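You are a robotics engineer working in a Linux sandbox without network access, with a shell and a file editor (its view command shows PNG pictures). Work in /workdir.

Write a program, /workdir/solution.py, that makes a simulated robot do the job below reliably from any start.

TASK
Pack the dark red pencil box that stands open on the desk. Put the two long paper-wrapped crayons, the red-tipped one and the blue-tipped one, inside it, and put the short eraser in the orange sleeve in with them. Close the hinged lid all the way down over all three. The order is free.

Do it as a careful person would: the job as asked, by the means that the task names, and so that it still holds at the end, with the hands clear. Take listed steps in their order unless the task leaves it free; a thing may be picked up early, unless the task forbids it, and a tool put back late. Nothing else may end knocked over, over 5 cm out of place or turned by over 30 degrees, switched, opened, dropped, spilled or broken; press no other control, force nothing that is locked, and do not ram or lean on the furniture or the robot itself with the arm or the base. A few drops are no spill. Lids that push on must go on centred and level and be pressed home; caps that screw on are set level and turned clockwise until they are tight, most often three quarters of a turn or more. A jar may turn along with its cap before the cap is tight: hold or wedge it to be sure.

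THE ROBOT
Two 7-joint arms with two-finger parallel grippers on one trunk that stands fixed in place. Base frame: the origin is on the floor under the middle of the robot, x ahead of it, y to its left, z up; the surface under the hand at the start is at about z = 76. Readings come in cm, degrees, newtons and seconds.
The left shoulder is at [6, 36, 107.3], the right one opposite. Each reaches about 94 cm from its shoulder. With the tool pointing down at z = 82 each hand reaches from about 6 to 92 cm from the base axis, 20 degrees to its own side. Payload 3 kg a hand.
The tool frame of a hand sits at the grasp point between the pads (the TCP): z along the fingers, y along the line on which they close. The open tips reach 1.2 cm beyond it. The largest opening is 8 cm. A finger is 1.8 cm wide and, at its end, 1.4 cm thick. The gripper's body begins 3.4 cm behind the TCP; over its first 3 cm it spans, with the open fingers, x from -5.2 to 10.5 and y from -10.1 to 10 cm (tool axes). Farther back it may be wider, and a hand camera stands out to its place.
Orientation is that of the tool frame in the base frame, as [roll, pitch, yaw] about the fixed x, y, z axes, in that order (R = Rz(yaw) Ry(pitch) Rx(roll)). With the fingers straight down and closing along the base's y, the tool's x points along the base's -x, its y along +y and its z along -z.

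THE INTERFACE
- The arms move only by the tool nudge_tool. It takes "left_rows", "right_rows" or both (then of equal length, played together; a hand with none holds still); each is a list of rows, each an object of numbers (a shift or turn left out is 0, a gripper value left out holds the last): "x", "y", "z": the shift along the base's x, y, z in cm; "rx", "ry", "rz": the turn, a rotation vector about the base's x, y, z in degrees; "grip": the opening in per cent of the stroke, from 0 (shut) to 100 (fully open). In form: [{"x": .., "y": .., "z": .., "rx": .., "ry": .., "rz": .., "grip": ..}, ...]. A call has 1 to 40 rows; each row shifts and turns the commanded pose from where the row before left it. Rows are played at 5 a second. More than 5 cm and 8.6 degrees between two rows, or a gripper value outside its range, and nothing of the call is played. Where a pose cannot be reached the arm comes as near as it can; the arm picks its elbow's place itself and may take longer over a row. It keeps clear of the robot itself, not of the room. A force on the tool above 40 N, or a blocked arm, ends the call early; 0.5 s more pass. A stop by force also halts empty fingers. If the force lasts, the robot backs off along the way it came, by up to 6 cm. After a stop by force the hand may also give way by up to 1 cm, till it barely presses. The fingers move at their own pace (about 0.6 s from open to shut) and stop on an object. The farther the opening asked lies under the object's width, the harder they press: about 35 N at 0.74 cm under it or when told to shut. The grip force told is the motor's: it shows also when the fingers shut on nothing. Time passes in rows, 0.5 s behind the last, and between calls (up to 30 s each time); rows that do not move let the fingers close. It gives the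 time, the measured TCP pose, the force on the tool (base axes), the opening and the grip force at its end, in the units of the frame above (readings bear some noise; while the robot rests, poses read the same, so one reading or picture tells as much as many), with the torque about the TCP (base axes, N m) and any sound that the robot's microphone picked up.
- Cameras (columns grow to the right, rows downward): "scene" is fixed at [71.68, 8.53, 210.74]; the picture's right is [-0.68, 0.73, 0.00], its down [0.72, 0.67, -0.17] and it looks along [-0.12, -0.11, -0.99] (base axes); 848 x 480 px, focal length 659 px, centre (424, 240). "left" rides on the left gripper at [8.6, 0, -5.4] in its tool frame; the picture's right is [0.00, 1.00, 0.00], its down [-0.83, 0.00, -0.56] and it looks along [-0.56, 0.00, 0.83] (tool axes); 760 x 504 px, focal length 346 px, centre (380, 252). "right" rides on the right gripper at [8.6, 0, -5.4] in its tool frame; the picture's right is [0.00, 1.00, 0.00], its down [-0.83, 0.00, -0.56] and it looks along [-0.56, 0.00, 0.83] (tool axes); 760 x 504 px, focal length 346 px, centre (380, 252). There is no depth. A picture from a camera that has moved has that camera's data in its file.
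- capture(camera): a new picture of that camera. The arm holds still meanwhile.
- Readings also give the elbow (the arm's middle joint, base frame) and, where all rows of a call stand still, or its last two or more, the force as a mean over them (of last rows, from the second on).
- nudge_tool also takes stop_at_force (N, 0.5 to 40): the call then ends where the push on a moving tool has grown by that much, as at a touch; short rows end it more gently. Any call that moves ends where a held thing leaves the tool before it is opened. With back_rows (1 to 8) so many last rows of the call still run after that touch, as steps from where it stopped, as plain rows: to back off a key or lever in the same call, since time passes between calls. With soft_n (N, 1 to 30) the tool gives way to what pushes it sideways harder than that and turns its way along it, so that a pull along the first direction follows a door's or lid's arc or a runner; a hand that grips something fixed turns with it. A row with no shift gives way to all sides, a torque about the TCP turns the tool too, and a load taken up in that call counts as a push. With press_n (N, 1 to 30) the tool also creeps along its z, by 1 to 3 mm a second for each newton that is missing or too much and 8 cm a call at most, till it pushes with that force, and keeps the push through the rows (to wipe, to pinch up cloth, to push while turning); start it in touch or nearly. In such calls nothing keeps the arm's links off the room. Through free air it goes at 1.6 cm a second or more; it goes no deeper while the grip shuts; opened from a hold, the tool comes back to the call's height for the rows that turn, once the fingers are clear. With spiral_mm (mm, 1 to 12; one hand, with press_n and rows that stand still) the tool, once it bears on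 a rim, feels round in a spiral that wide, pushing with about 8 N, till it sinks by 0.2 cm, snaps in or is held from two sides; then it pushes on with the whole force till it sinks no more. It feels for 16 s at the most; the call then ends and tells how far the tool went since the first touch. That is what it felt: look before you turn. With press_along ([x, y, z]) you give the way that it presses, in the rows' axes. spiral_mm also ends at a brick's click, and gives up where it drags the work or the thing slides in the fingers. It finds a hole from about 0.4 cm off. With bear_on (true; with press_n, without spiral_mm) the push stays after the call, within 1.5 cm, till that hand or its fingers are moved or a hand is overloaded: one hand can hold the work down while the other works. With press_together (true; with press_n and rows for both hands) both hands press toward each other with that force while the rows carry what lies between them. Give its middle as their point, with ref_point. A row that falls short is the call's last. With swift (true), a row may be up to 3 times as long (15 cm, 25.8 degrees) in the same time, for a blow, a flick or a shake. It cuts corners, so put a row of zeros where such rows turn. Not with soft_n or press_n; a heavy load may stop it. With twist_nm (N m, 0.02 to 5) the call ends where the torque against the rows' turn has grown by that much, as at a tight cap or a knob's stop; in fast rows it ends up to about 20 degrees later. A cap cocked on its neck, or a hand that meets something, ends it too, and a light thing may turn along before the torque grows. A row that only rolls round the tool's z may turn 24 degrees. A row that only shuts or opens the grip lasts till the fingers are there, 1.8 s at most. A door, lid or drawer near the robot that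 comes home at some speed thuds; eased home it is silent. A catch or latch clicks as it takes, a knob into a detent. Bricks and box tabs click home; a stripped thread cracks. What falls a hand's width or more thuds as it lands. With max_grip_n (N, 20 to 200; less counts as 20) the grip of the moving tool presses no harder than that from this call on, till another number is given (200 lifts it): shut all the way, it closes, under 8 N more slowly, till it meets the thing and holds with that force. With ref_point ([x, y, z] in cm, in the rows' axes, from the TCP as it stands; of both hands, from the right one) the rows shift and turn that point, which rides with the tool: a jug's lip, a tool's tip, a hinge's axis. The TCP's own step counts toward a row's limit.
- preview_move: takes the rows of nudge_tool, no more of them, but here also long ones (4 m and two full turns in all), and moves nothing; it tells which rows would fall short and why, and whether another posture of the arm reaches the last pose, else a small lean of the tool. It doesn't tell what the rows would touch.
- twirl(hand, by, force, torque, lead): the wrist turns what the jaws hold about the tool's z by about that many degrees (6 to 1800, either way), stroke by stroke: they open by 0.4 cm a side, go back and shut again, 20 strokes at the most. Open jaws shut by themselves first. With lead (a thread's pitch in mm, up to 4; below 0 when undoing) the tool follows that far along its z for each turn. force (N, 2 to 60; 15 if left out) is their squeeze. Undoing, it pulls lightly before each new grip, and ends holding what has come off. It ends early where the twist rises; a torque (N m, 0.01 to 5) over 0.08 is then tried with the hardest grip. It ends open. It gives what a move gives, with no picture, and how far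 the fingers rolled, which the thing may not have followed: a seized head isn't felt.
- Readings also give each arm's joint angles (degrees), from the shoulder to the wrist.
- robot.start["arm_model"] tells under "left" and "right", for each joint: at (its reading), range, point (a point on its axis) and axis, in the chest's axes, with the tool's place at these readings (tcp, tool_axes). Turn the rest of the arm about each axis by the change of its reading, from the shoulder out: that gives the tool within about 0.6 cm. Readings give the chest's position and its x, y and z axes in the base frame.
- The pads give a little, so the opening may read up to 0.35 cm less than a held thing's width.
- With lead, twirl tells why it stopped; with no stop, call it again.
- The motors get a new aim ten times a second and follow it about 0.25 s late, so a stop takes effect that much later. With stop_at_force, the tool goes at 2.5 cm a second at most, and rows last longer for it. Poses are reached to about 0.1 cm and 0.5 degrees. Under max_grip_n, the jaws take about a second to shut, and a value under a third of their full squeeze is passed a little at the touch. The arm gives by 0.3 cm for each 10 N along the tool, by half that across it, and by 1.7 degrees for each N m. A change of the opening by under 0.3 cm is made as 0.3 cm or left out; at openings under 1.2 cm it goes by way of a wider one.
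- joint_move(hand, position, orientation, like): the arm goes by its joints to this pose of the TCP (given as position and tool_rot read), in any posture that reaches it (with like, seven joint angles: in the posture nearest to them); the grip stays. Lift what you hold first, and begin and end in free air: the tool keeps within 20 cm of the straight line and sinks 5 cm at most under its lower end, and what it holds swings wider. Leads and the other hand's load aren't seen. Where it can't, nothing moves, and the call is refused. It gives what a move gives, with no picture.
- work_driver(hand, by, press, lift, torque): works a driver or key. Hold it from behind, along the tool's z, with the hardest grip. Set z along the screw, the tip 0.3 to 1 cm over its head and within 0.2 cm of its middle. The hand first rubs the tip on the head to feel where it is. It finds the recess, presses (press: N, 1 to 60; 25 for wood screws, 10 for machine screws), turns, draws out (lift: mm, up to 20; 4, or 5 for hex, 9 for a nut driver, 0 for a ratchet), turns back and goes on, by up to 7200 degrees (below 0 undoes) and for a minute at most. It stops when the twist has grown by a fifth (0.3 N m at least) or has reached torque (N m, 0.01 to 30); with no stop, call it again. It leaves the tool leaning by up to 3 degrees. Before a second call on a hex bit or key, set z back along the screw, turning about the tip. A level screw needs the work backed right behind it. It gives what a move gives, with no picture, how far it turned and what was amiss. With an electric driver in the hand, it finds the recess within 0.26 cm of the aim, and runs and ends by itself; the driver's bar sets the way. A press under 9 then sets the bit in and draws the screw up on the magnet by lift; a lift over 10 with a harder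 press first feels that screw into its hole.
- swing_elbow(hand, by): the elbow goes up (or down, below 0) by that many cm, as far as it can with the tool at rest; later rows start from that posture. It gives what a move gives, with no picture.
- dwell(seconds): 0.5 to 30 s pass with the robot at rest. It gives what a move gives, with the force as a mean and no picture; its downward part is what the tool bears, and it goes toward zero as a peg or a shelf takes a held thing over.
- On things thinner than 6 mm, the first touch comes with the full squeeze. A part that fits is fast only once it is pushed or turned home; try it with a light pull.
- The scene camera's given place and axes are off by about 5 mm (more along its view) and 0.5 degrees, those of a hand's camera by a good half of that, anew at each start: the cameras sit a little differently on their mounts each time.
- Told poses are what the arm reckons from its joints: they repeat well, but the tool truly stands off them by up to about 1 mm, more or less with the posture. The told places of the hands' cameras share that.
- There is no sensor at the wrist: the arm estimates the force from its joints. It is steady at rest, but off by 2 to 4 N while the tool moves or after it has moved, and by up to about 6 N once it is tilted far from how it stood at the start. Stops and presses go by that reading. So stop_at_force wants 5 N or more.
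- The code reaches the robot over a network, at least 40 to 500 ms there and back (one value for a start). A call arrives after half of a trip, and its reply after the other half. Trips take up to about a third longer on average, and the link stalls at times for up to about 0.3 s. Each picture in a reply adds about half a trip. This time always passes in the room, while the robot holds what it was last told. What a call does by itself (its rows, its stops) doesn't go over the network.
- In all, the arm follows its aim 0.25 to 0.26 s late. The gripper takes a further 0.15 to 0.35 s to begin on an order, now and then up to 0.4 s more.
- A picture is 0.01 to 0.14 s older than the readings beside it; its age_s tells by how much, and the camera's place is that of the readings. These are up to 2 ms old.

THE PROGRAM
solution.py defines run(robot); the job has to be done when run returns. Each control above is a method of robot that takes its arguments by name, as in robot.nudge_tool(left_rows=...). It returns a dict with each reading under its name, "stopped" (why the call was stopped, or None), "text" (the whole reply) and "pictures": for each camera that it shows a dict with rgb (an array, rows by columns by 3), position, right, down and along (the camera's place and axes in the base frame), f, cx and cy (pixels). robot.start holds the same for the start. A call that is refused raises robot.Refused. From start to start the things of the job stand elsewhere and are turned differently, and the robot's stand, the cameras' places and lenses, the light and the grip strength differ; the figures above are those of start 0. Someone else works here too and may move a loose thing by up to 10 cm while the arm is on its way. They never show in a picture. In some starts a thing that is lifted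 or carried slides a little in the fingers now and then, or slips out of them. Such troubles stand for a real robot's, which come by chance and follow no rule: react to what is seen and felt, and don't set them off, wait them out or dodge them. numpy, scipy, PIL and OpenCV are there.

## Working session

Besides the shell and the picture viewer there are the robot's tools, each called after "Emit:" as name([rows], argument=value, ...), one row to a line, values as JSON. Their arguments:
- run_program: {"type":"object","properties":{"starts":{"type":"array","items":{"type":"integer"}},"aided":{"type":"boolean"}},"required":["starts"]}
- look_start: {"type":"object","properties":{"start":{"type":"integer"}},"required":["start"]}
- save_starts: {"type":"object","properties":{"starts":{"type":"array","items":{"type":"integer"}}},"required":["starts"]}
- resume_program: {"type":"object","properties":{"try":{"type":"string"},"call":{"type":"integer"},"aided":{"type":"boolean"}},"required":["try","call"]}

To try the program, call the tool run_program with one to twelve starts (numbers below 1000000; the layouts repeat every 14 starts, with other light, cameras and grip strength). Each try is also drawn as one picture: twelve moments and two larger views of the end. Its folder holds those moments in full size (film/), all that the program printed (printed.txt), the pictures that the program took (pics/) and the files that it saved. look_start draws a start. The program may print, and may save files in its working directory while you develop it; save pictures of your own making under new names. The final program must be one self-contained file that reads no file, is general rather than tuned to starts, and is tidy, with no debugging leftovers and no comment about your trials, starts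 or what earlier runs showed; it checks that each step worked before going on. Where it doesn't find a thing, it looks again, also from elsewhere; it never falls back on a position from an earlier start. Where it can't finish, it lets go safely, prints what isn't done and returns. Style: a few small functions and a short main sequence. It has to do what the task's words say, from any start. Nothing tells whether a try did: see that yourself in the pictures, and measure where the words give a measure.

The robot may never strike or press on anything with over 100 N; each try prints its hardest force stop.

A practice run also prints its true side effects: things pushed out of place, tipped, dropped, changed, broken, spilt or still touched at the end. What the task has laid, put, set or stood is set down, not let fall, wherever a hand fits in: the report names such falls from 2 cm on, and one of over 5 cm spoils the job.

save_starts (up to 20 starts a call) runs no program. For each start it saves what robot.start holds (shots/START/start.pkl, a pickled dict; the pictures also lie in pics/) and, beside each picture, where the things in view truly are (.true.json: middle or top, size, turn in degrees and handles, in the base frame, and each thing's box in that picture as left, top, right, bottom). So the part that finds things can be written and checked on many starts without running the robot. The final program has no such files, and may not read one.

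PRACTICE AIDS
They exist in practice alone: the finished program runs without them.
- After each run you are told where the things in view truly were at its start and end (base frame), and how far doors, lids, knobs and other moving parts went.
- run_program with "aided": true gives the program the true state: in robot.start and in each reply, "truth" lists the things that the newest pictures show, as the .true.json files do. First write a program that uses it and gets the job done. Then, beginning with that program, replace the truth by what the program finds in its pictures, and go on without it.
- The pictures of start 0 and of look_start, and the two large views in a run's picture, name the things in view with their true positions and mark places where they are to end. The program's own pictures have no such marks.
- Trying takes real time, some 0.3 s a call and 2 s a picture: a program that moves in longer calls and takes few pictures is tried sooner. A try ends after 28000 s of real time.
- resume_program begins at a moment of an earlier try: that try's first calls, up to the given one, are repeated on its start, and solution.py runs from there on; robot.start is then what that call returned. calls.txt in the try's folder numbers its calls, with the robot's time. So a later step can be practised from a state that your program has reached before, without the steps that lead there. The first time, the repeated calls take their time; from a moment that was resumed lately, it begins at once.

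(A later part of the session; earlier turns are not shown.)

View /workdir/pics/sheet_026.png

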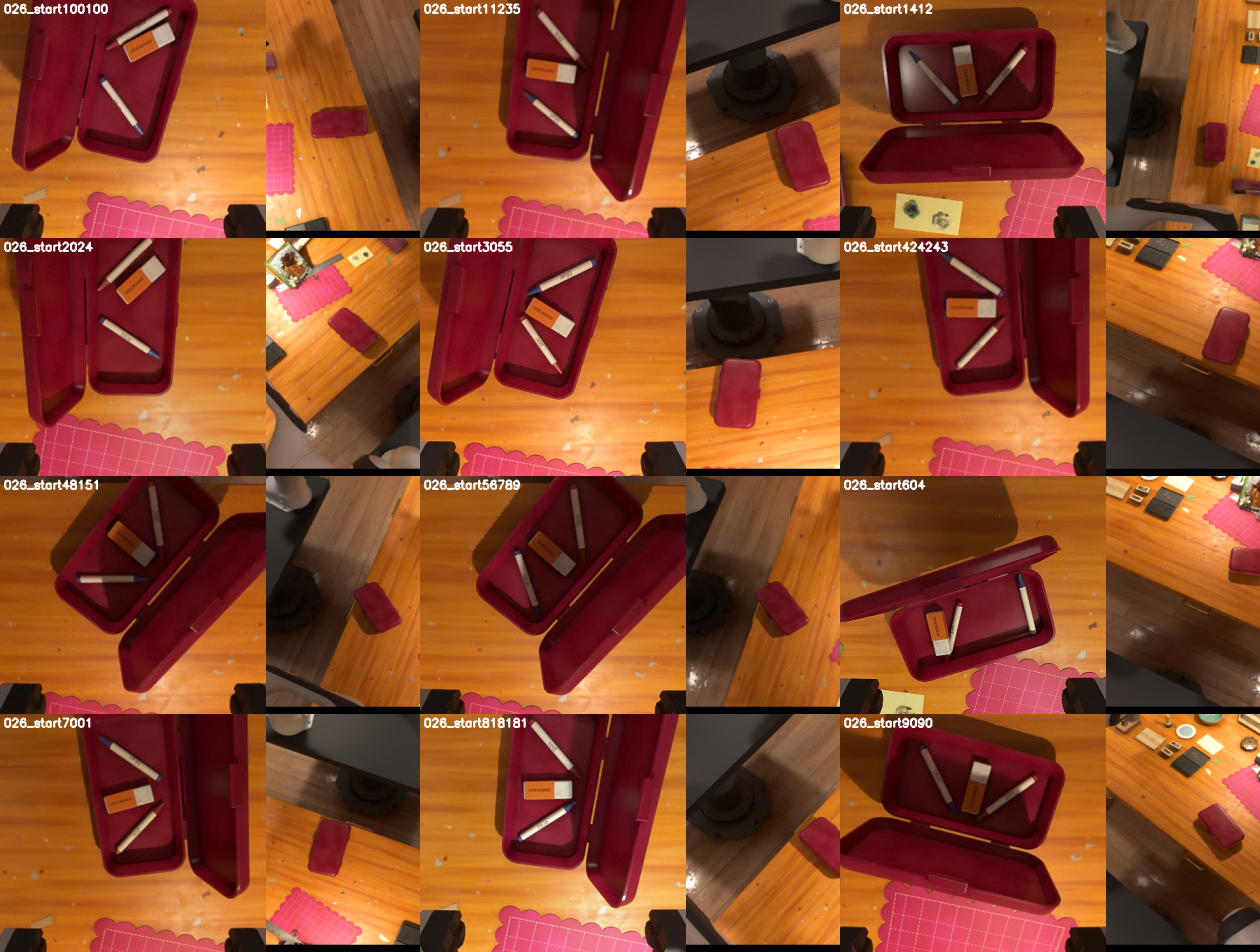

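Emit:
run_program(starts=[5040,6161,7282,83317,9412,10533,211658])

```text
start 5040: the program ran to its end; ended at 409 s after 180 calls; force stops 0; side effects: none; picture: runs/028_start5040/film.png
truly, at the start (base frame, cm): crayon middle [54.8, 11.3, 76.4], turned -139.0 degrees; pencil box middle [61.6, -5.4, 77.7], turned 166.0 degrees; crayon middle [61.9, 25.7, 76.4], turned 172.0 degrees; eraser middle [55.5, -32.8, 76.6], turned -11.0 degrees; pencil box lid middle [59.8, -13.0, 84.7], turned to 100.0 degrees (shut 0.0, open 100.0); hole press lever middle [81.6, -41.0, 89.5], turned to -0.0 degrees (shut 0.0, open 30.0); ink pad middle [84.0, 33.0, 76.8], turned -90.0 degrees; chipboard scrap middle [85.1, 23.9, 76.1], turned -105.0 degrees; chipboard scrap middle [78.2, -32.9, 76.1], turned -20.0 degrees; chipboard scrap middle [79.0, -20.1, 76.1], turned -65.0 degrees; rubber stamp middle [80.0, 44.0, 77.4], turned -90.0 degrees; chipboard scrap middle [91.6, 25.3, 76.1], turned -40.0 degrees
truly, at the end (base frame, cm): pencil box middle [61.7, -5.5, 77.7], turned 166.0 degrees; pencil box lid middle [61.7, -5.5, 80.6], turned to -0.0 degrees (shut 0.0, open 100.0); hole press lever middle [81.6, -41.0, 89.5], turned to -0.0 degrees (shut 0.0, open 30.0); embosser crank middle [79.3, -69.0, 87.2], turned to 0.0 degrees (shut 0.0, open 720.0); rubber stamp middle [80.0, 44.0, 77.4], turned -90.0 degrees; hole press pin middle [86.5, -41.0, 83.0], slid to -0.0 (shut 0.0, open 2.2); wooden plaque middle [81.5, 56.0, 76.6], turned -87.0 degrees; rubber stamp middle [85.5, 44.0, 77.4], turned -85.0 degrees; embosser bed middle [87.5, -62.8, 79.8], slid to 0.0 (shut 0.0, open 12.0); sanding block middle [81.0, 70.0, 77.5], turned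 0.0 degrees; hole press middle [85.3, -41.0, 81.0], turned -90.0 degrees; embosser roller middle [87.5, -69.0, 82.0], turned to -0.0 degrees (shut 0.0, open 360.0); chipboard scrap middle [78.2, -32.9, 76.1], turned -20.0 degrees; ink pad middle [84.0, 33.0, 76.8], turned -90.0 degrees
truly, parts that move: pencil box lid turns from 0 (shut) to 100 (open) degrees: 100 at the start, -0 to 100 on the way, -0 at the end; hole press lever turns from 0 (shut) to 30 (open) degrees: -0 at the start, -0 to -0 on the way, -0 at the end; embosser crank turns from 0 (shut) to 720 (open) degrees: 0 at the start, 0 to 0 on the way, 0 at the end; hole press pin slides from 0 (shut) to 22 (open) mm: -0 at the start, -0 to -0 on the way, -0 at the end; roller yoke slides from 0 (shut) to 3 (open) mm: -0 at the start, -0 to -0 on the way, -0 at the end; embosser bed slides from 0 (shut) to 120 (open) mm: 0 at the start, 0 to 0 on the way, 0 at the end; embosser roller turns from 0 (shut) to 360 (open) degrees: -0 at the start, -0 to -0 on the way, -0 at the end; middle desk drawer slides from 0 (shut) to 320 (open) mm: 0 at the start, 0 to 0 on the way, 0 at the end
Done: both crayons and the eraser are in the box, and its lid is shut.

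start 6161: the program ran to its end; ended at 387 s after 179 calls; force stops 0; side effects: none; picture: runs/028_start6161/film.png
truly, at the start (base frame, cm): crayon middle [59.8, 29.5, 76.4], turned 29.0 degrees; pencil box middle [50.0, -1.0, 77.7], turned 7.0 degrees; crayon middle [47.6, 20.0, 76.4], turned -178.0 degrees; eraser middle [43.2, -15.1, 76.6], turned 85.0 degrees; pencil box lid middle [49.1, 6.7, 84.7], turned to 100.0 degrees (shut 0.0, open 100.0); hole press lever middle [71.6, -36.0, 89.5], turned to -0.0 degrees (shut 0.0, open 30.0); hole press pin middle [76.5, -36.0, 83.0], slid to -0.0 (shut 0.0, open 2.2); chipboard scrap middle [75.1, 28.9, 76.1], turned -105.0 degrees; ink pad middle [74.0, 38.0, 76.8], turned -90.0 degrees; chipboard scrap middle [68.2, -28.0, 76.1], turned -20.0 degrees; hole press middle [75.2, -36.0, 81.0], turned -90.0 degrees; chipboard scrap middle [81.6, 30.3, 76.1], turned -40.0 degrees; chipboard scrap middle [69.0, -15.1, 76.1], turned -65.0 degrees; self-adhesive rose middle [77.0, -23.0, 76.6], turned -16.0 degrees; rubber stamp middle [70.0, 49.0, 77.4], turned -90.0 degrees; waxed backing card middle [78.0, -20.8, 76.0], turned -98.0 degrees
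truly, at the end (base frame, cm): pencil box lid middle [50.1, -0.9, 80.6], turned to -0.0 degrees (shut 0.0, open 100.0); embosser crank middle [69.3, -64.0, 87.2], turned to 0.0 degrees (shut 0.0, open 720.0); hole press lever middle [71.6, -36.0, 89.5], turned to -0.0 degrees (shut 0.0, open 30.0); rubber stamp middle [70.0, 49.0, 77.4], turned -90.0 degrees; embosser roller middle [77.5, -64.0, 82.0], turned to -0.0 degrees (shut 0.0, open 360.0); embosser bed middle [77.5, -57.8, 79.8], slid to 0.0 (shut 0.0, open 12.0); hole press pin middle [76.5, -36.0, 83.0], slid to -0.0 (shut 0.0, open 2.2); rubber stamp middle [75.5, 49.0, 77.4], turned -85.0 degrees; wooden plaque middle [71.5, 61.0, 76.6], turned -87.0 degrees; embossing press middle [77.5, -64.0, 81.1], turned -90.0 degrees; ink pad middle [74.0, 38.0, 76.8], turned -90.0 degrees; hole press middle [75.2, -36.0, 81.0], turned -90.0 degrees; paint dauber middle [83.5, 61.0, 80.1], turned -90.0 degrees; sanding block middle [71.0, 75.0, 77.5], turned 0.0 degrees; paint palette middle [86.0, 52.0, 76.5], turned -90.0 degrees; chipboard scrap middle [68.2, -28.0, 76.1], turned -20.0 degrees
truly, parts that move: pencil box lid turns from 0 (shut) to 100 (open) degrees: 100 at the start, -0 to 100 on the way, -0 at the end; hole press lever turns from 0 (shut) to 30 (open) degrees: -0 at the start, -0 to -0 on the way, -0 at the end; hole press pin slides from 0 (shut) to 22 (open) mm: -0 at the start, -0 to -0 on the way, -0 at the end; embosser crank turns from 0 (shut) to 720 (open) degrees: 0 at the start, 0 to 0 on the way, 0 at the end; embosser bed slides from 0 (shut) to 120 (open) mm: 0 at the start, 0 to 0 on the way, 0 at the end; embosser roller turns from 0 (shut) to 360 (open) degrees: -0 at the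 start, -0 to -0 on the way, -0 at the end; glue gun switch slides from 0 (shut) to 8 (open) mm: 0 at the start, 0 to 0 on the way, 0 at the end; middle desk drawer slides from 0 (shut) to 320 (open) mm: 0 at the start, 0 to 0 on the way, 0 at the end
Done: both crayons and the eraser are in the box, and its lid is shut.

start 7282: the program ran to its end; ended at 413 s after 209 calls; force stops 0; side effects: none; picture: runs/028_start7282/film.png
truly, at the start (base frame, cm): crayon middle [59.8, 8.4, 76.4], turned 110.0 degrees; pencil box middle [69.6, -8.8, 77.7], turned 83.0 degrees; crayon middle [51.8, 33.8, 76.4], turned -108.0 degrees; eraser middle [57.8, -13.1, 76.6], turned 157.0 degrees; pencil box lid middle [61.9, -7.9, 84.7], turned to 100.0 degrees (shut 0.0, open 100.0); hole press lever middle [81.6, -36.0, 89.5], turned to -0.0 degrees (shut 0.0, open 30.0); chipboard scrap middle [78.2, -28.0, 76.1], turned -20.0 degrees; chipboard scrap middle [79.0, -15.1, 76.1], turned -65.0 degrees; ink pad middle [84.0, 38.0, 76.8], turned -90.0 degrees; hole press pin middle [86.5, -36.0, 83.0], slid to -0.0 (shut 0.0, open 2.2); chipboard scrap middle [85.1, 28.9, 76.1], turned -105.0 degrees; rubber stamp middle [80.0, 49.0, 77.4], turned -90.0 degrees; self-adhesive rose middle [87.0, -23.0, 76.6], turned -16.0 degrees; hole press middle [85.2, -36.0, 81.0], turned -90.0 degrees; waxed backing card middle [88.0, -20.8, 76.0], turned -98.0 degrees; rubber stamp middle [85.5, 49.0, 77.4], turned -85.0 degrees
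truly, at the end (base frame, cm): pencil box middle [69.5, -8.8, 77.7], turned 83.0 degrees; pencil box lid middle [69.6, -8.7, 80.6], turned to -0.0 degrees (shut 0.0, open 100.0); embosser crank middle [79.3, -64.0, 87.2], turned to 0.0 degrees (shut 0.0, open 720.0); hole press lever middle [81.6, -36.0, 89.5], turned to -0.0 degrees (shut 0.0, open 30.0); rubber stamp middle [80.0, 49.0, 77.4], turned -90.0 degrees; wooden plaque middle [81.5, 61.0, 76.6], turned -87.0 degrees; hole press pin middle [86.5, -36.0, 83.0], slid to -0.0 (shut 0.0, open 2.2); embosser roller middle [87.5, -64.0, 82.0], turned to -0.0 degrees (shut 0.0, open 360.0); embosser bed middle [87.5, -57.8, 79.8], slid to 0.0 (shut 0.0, open 12.0); rubber stamp middle [85.5, 49.0, 77.4], turned -85.0 degrees; ink pad middle [84.0, 38.0, 76.8], turned -90.0 degrees; embossing press middle [87.5, -64.0, 81.1], turned -90.0 degrees; hole press middle [85.2, -36.0, 81.0], turned -90.0 degrees
truly, parts that move: pencil box lid turns from 0 (shut) to 100 (open) degrees: 100 at the start, -0 to 100 on the way, -0 at the end; hole press lever turns from 0 (shut) to 30 (open) degrees: -0 at the start, -0 to -0 on the way, -0 at the end; hole press pin slides from 0 (shut) to 22 (open) mm: -0 at the start, -0 to -0 on the way, -0 at the end; embosser crank turns from 0 (shut) to 720 (open) degrees: 0 at the start, 0 to 0 on the way, 0 at the end; roller yoke slides from 0 (shut) to 3 (open) mm: -0 at the start, -0 to -0 on the way, -0 at the end; embosser bed slides from 0 (shut) to 120 (open) mm: 0 at the start, 0 to 0 on the way, 0 at the end; embosser roller turns from 0 (shut) to 360 (open) degrees: -0 at the start, -0 to -0 on the way, -0 at the end; middle desk drawer slides from 0 (shut) to 320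 (open) mm: 0 at the start, 0 to 0 on the way, 0 at the end
Setback: the left hand did not get where it was sent (stopped in row 10 (left hand): the held thing left the tool; the commanded pose is now the measured one)
Done: both crayons and the eraser are in the box, and its lid is shut.

start 83317: the program ran to its end; ended at 429 s after 179 calls; force stops 0; side effects: none; picture: runs/028_start83317/film.png
truly, at the start (base frame, cm): crayon middle [65.7, 36.7, 76.4], turned -118.0 degrees; pencil box middle [54.3, 1.2, 77.7], turned 165.0 degrees; crayon middle [64.8, 25.1, 76.4], turned -47.0 degrees; eraser middle [57.3, -11.8, 76.6], turned -81.0 degrees; pencil box lid middle [52.2, -6.3, 84.7], turned to 100.0 degrees (shut 0.0, open 100.0); chipboard scrap middle [74.0, -20.1, 76.1], turned -65.0 degrees; hole press lever middle [76.6, -41.0, 89.5], turned to -0.0 degrees (shut 0.0, open 30.0); chipboard scrap middle [73.2, -33.0, 76.1], turned -20.0 degrees; middle desk drawer middle [63.1, 0.0, 65.3], slid to 0.0 (shut 0.0, open 32.0)
truly, at the end (base frame, cm): pencil box lid middle [54.4, 1.2, 80.6], turned to -0.0 degrees (shut 0.0, open 100.0); hole press lever middle [76.6, -41.0, 89.5], turned to -0.0 degrees (shut 0.0, open 30.0); embosser crank middle [74.3, -69.0, 87.2], turned to 0.0 degrees (shut 0.0, open 720.0); hole press pin middle [81.5, -41.0, 83.0], slid to -0.0 (shut 0.0, open 2.2); rubber stamp middle [75.0, 44.0, 77.4], turned -90.0 degrees; wooden plaque middle [76.5, 56.0, 76.6], turned -87.0 degrees; embosser bed middle [82.5, -62.8, 79.8], slid to 0.0 (shut 0.0, open 12.0); rubber stamp middle [80.5, 44.0, 77.4], turned -85.0 degrees; hole press middle [80.2, -41.0, 81.0], turned -90.0 degrees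; embosser roller middle [82.5, -69.0, 82.0], turned to -0.0 degrees (shut 0.0, open 360.0); sanding block middle [76.0, 70.0, 77.5], turned 0.0 degrees; chipboard scrap middle [73.2, -33.0, 76.1], turned -20.0 degrees; ink pad middle [79.0, 33.0, 76.8], turned -90.0 degrees; embossing press middle [82.5, -69.0, 81.1], turned -90.0 degrees; paint dauber middle [88.5, 56.0, 80.1], turned -90.0 degrees
truly, parts that move: pencil box lid turns from 0 (shut) to 100 (open) degrees: 100 at the start, -0 to 100 on the way, -0 at the end; hole press lever turns from 0 (shut) to 30 (open) degrees: -0 at the start, -0 to -0 on the way, -0 at the end; middle desk drawer slides from 0 (shut) to 320 (open) mm: 0 at the start, 0 to 0 on the way, 0 at the end; hole press pin slides from 0 (shut) to 22 (open) mm: -0 at the start, -0 to -0 on the way, -0 at the end; embosser crank turns from 0 (shut) to 720 (open) degrees: 0 at the start, 0 to 0 on the way, 0 at the end; embosser bed slides from 0 (shut) to 120 (open) mm: 0 at the start, 0 to 0 on the way, 0 at the end; embosser roller turns from 0 (shut) to 360 (open) degrees: -0 at the start, -0 to -0 on the way, -0 at the end
Done: both crayons and the eraser are in the box, and its lid is shut.

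start 9412: the program ran to its end; ended at 425 s after 179 calls; force stops 0; side effects: none; picture: runs/028_start9412/film.png
truly, at the start (base frame, cm): crayon middle [49.8, 33.3, 76.4], turned -73.0 degrees; pencil box middle [60.4, 0.4, 77.7], turned -105.0 degrees; crayon middle [49.9, 5.6, 76.4], turned -87.0 degrees; eraser middle [62.6, -36.9, 76.6], turned -138.0 degrees; pencil box lid middle [67.9, -1.6, 84.7], turned to 100.0 degrees (shut 0.0, open 100.0); hole press lever middle [76.6, -41.0, 89.5], turned to -0.0 degrees (shut 0.0, open 30.0); ink pad middle [79.0, 33.0, 76.8], turned -90.0 degrees; rubber stamp middle [75.0, 44.0, 77.4], turned -90.0 degrees; rubber stamp middle [80.5, 44.0, 77.4], turned -85.0 degrees; chipboard scrap middle [80.1, 23.9, 76.1], turned -105.0 degrees; hole press pin middle [81.5, -41.0, 83.0], slid to -0.0 (shut 0.0, open 2.2); chipboard scrap middle [73.2, -32.9, 76.1], turned -20.0 degrees; chipboard scrap middle [74.0, -20.1, 76.1], turned -65.0 degrees; chipboard scrap middle [86.6, 25.3, 76.1], turned -40.0 degrees; wooden plaque middle [76.5, 56.0, 76.6], turned -87.0 degrees; self-adhesive rose middle [82.0, -28.0, 76.6], turned -16.0 degrees
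truly, at the end (base frame, cm): pencil box middle [60.5, 0.3, 77.7], turned -105.0 degrees; pencil box lid middle [60.5, 0.3, 80.6], turned to -0.0 degrees (shut 0.0, open 100.0); hole press lever middle [76.6, -41.0, 89.5], turned to -0.0 degrees (shut 0.0, open 30.0); embosser crank middle [74.3, -69.0, 87.2], turned to 0.0 degrees (shut 0.0, open 720.0); hole press pin middle [81.5, -41.0, 83.0], slid to -0.0 (shut 0.0, open 2.2); rubber stamp middle [75.0, 44.0, 77.4], turned -90.0 degrees; wooden plaque middle [76.5, 56.0, 76.6], turned -87.0 degrees; embosser bed middle [82.5, -62.8, 79.8], slid to 0.0 (shut 0.0, open 12.0); rubber stamp middle [80.5, 44.0, 77.4], turned -85.0 degrees; embosser roller middle [82.5, -69.0, 82.0], turned to -0.0 degrees (shut 0.0, open 360.0); hole press middle [80.3, -41.0, 81.0], turned -90.0 degrees; sanding block middle [76.0, 70.0, 77.5], turned 0.0 degrees; chipboard scrap middle [73.2, -32.9, 76.1], turned -20.0 degrees; embossing press middle [82.5, -69.0, 81.1], turned -90.0 degrees; ink pad middle [79.0, 33.0, 76.8], turned -90.0 degrees; paint dauber middle [88.5, 56.0, 80.1], turned -90.0 degrees
truly, parts that move: pencil box lid turns from 0 (shut) to 100 (open) degrees: 100 at the start, -0 to 100 on the way, -0 at the end; hole press lever turns from 0 (shut) to 30 (open) degrees: -0 at the start, -0 to -0 on the way, -0 at the end; hole press pin slides from 0 (shut) to 22 (open) mm: -0 at the start, -0 to -0 on the way, -0 at the end; embosser crank turns from 0 (shut) to 720 (open) degrees: 0 at the start, 0 to 0 on the way, 0 at the end; embosser bed slides from 0 (shut) to 120 (open) mm: 0 at the start, 0 to 0 on the way, 0 at the end; embosser roller turns from 0 (shut) to 360 (open) degrees: -0 at the start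, -0 to -0 on the way, -0 at the end; middle desk drawer slides from 0 (shut) to 320 (open) mm: 0 at the start, 0 to 0 on the way, 0 at the end; right desk drawer slides from 0 (shut) to 320 (open) mm: 0 at the start, 0 to 0 on the way, 0 at the end
Done: both crayons and the eraser are in the box, and its lid is shut.

start 10533: the program ran to its end; ended at 371 s after 181 calls; force stops 0; side effects: none; picture: runs/028_start10533/film.png
truly, at the start (base frame, cm): crayon middle [68.4, 34.2, 76.4], turned -78.0 degrees; pencil box middle [57.2, -3.1, 77.7], turned -40.0 degrees; crayon middle [59.9, 21.7, 76.4], turned -43.0 degrees; eraser middle [53.5, -27.6, 76.6], turned 155.0 degrees; pencil box lid middle [62.2, 2.9, 84.7], turned to 100.0 degrees (shut 0.0, open 100.0); rubber stamp middle [80.0, 39.0, 77.4], turned -90.0 degrees; ink pad middle [84.0, 28.0, 76.8], turned -90.0 degrees; chipboard scrap middle [85.1, 18.9, 76.1], turned -105.0 degrees; rubber stamp middle [85.5, 39.0, 77.4], turned -85.0 degrees
truly, at the end (base frame, cm): pencil box middle [57.2, -3.1, 77.7], turned -40.0 degrees; pencil box lid middle [57.2, -3.1, 80.6], turned to -0.0 degrees (shut 0.0, open 100.0); hole press lever middle [81.6, -46.0, 89.5], turned to -0.0 degrees (shut 0.0, open 30.0); embosser crank middle [79.3, -74.0, 87.2], turned to 0.0 degrees (shut 0.0, open 720.0); hole press pin middle [86.5, -46.0, 83.0], slid to -0.0 (shut 0.0, open 2.2); wooden plaque middle [81.5, 51.0, 76.6], turned -87.0 degrees; rubber stamp middle [80.0, 39.0, 77.4], turned -90.0 degrees; sanding block middle [81.0, 65.0, 77.5], turned 0.0 degrees; chipboard scrap middle [78.2, -38.0, 76.1], turned -20.0 degrees; hole press middle [85.2, -46.0, 81.0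], turned -90.0 degrees; rubber stamp middle [85.5, 39.0, 77.4], turned -85.0 degrees; embosser bed middle [87.5, -67.8, 79.8], slid to 0.0 (shut 0.0, open 12.0)
truly, parts that move: pencil box lid turns from 0 (shut) to 100 (open) degrees: 100 at the start, -0 to 100 on the way, -0 at the end; hole press lever turns from 0 (shut) to 30 (open) degrees: -0 at the start, -0 to -0 on the way, -0 at the end; embosser crank turns from 0 (shut) to 720 (open) degrees: 0 at the start, 0 to 0 on the way, 0 at the end; embosser bed slides from 0 (shut) to 120 (open) mm: 0 at the start, 0 to 0 on the way, 0 at the end; roller yoke slides from 0 (shut) to 3 (open) mm: -0 at the start, -0 to -0 on the way, -0 at the end; hole press pin slides from 0 (shut) to 22 (open) mm: -0 at the start, -0 to -0 on the way, -0 at the end; middle desk drawer slides from 0 (shut) to 320 (open) mm: 0 at the start, 0 to 0 on the way, 0 at the end; left desk drawer slides from 0 (shut) to 320 (open) mm: 0 at the start, 0 to 0 on the way, 0 at the end
Done: both crayons and the eraser are in the box, and its lid is shut.

start 211658: the program ran to its end; ended at 396 s after 199 calls; force stops 0; side effects: none; picture: runs/028_start211658/film.png
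truly, at the start (base frame, cm): crayon middle [67.6, 34.2, 76.4], turned 89.0 degrees; pencil box middle [60.5, 1.0, 77.7], turned -150.0 degrees; crayon middle [51.9, 24.7, 76.4], turned 39.0 degrees; eraser middle [45.5, -16.5, 76.6], turned -102.0 degrees; pencil box lid middle [64.4, -5.8, 84.7], turned to 100.0 degrees (shut 0.0, open 100.0); chipboard scrap middle [74.0, -25.1, 76.1], turned -65.0 degrees; middle desk drawer middle [63.1, -5.0, 65.3], slid to 0.0 (shut 0.0, open 32.0); rubber stamp middle [75.0, 39.0, 77.4], turned -90.0 degrees; pink craft mat middle [85.8, -5.0, 76.1], turned -103.0 degrees; ink pad middle [79.0, 28.0, 76.8], turned -90.0 degrees; chipboard scrap middle [73.2, -38.0, 76.1], turned -20.0 degrees; hole press lever middle [76.6, -46.0, 89.5], turned to -0.0 degrees (shut 0.0, open 30.0)
truly, at the end (base frame, cm): pencil box middle [60.6, 0.9, 77.7], turned -150.0 degrees; pencil box lid middle [60.6, 0.9, 80.6], turned to -0.0 degrees (shut 0.0, open 100.0); hole press lever middle [76.6, -46.0, 89.5], turned to -0.0 degrees (shut 0.0, open 30.0); embosser crank middle [74.3, -74.0, 87.2], turned to 0.0 degrees (shut 0.0, open 720.0); hole press pin middle [81.5, -46.0, 83.0], slid to -0.0 (shut 0.0, open 2.2); wooden plaque middle [76.5, 51.0, 76.6], turned -87.0 degrees; rubber stamp middle [75.0, 39.0, 77.4], turned -90.0 degrees; sanding block middle [76.0, 65.0, 77.5], turned 0.0 degrees; hole press middle [80.2, -46.0, 81.0], turned -90.0 degrees; chipboard scrap middle [73.2, -38.0, 76.1], turned -20.0 degrees; rubber stamp middle [80.5, 39.0, 77.4], turned -85.0 degrees; embosser bed middle [82.5, -67.8, 79.8], slid to 0.0 (shut 0.0, open 12.0); paint dauber middle [88.5, 51.0, 80.1], turned -90.0 degrees; sponge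 middle [77.0, 76.0, 77.6]; self-adhesive rose middle [82.0, -33.0, 76.6], turned -16.0 degrees; embossing press middle [82.5, -74.0, 81.1], turned -90.0 degrees
truly, parts that move: pencil box lid turns from 0 (shut) to 100 (open) degrees: 100 at the start, -0 to 100 on the way, -0 at the end; middle desk drawer slides from 0 (shut) to 320 (open) mm: 0 at the start, 0 to 0 on the way, 0 at the end; hole press lever turns from 0 (shut) to 30 (open) degrees: -0 at the start, -0 to -0 on the way, -0 at the end; hole press pin slides from 0 (shut) to 22 (open) mm: -0 at the start, -0 to -0 on the way, -0 at the end; embosser bed slides from 0 (shut) to 120 (open) mm: 0 at the start, 0 to 0 on the way, 0 at the end; embosser crank turns from 0 (shut) to 720 (open) degrees: 0 at the start, 0 to 0 on the way, 0 at the end; left desk drawer slides from 0 (shut) to 320 (open) mm: 0 at the start, 0 to 0 on the way, 0 at the end
Setback: the blue crayon is no longer where it was
Done: both crayons and the eraser are in the box, and its lid is shut.
```

```bash
cd /workdir && cmp solution.py dev/final_d.py && echo same && wc -l solution.py && ls runs | tail -12
```

```text
same
1077 solution.py
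026_start604
026_start7001
026_start818181
026_start9090
027_start604
028_start10533
028_start211658
028_start5040
028_start6161
028_start7282
028_start83317
028_start9412
```

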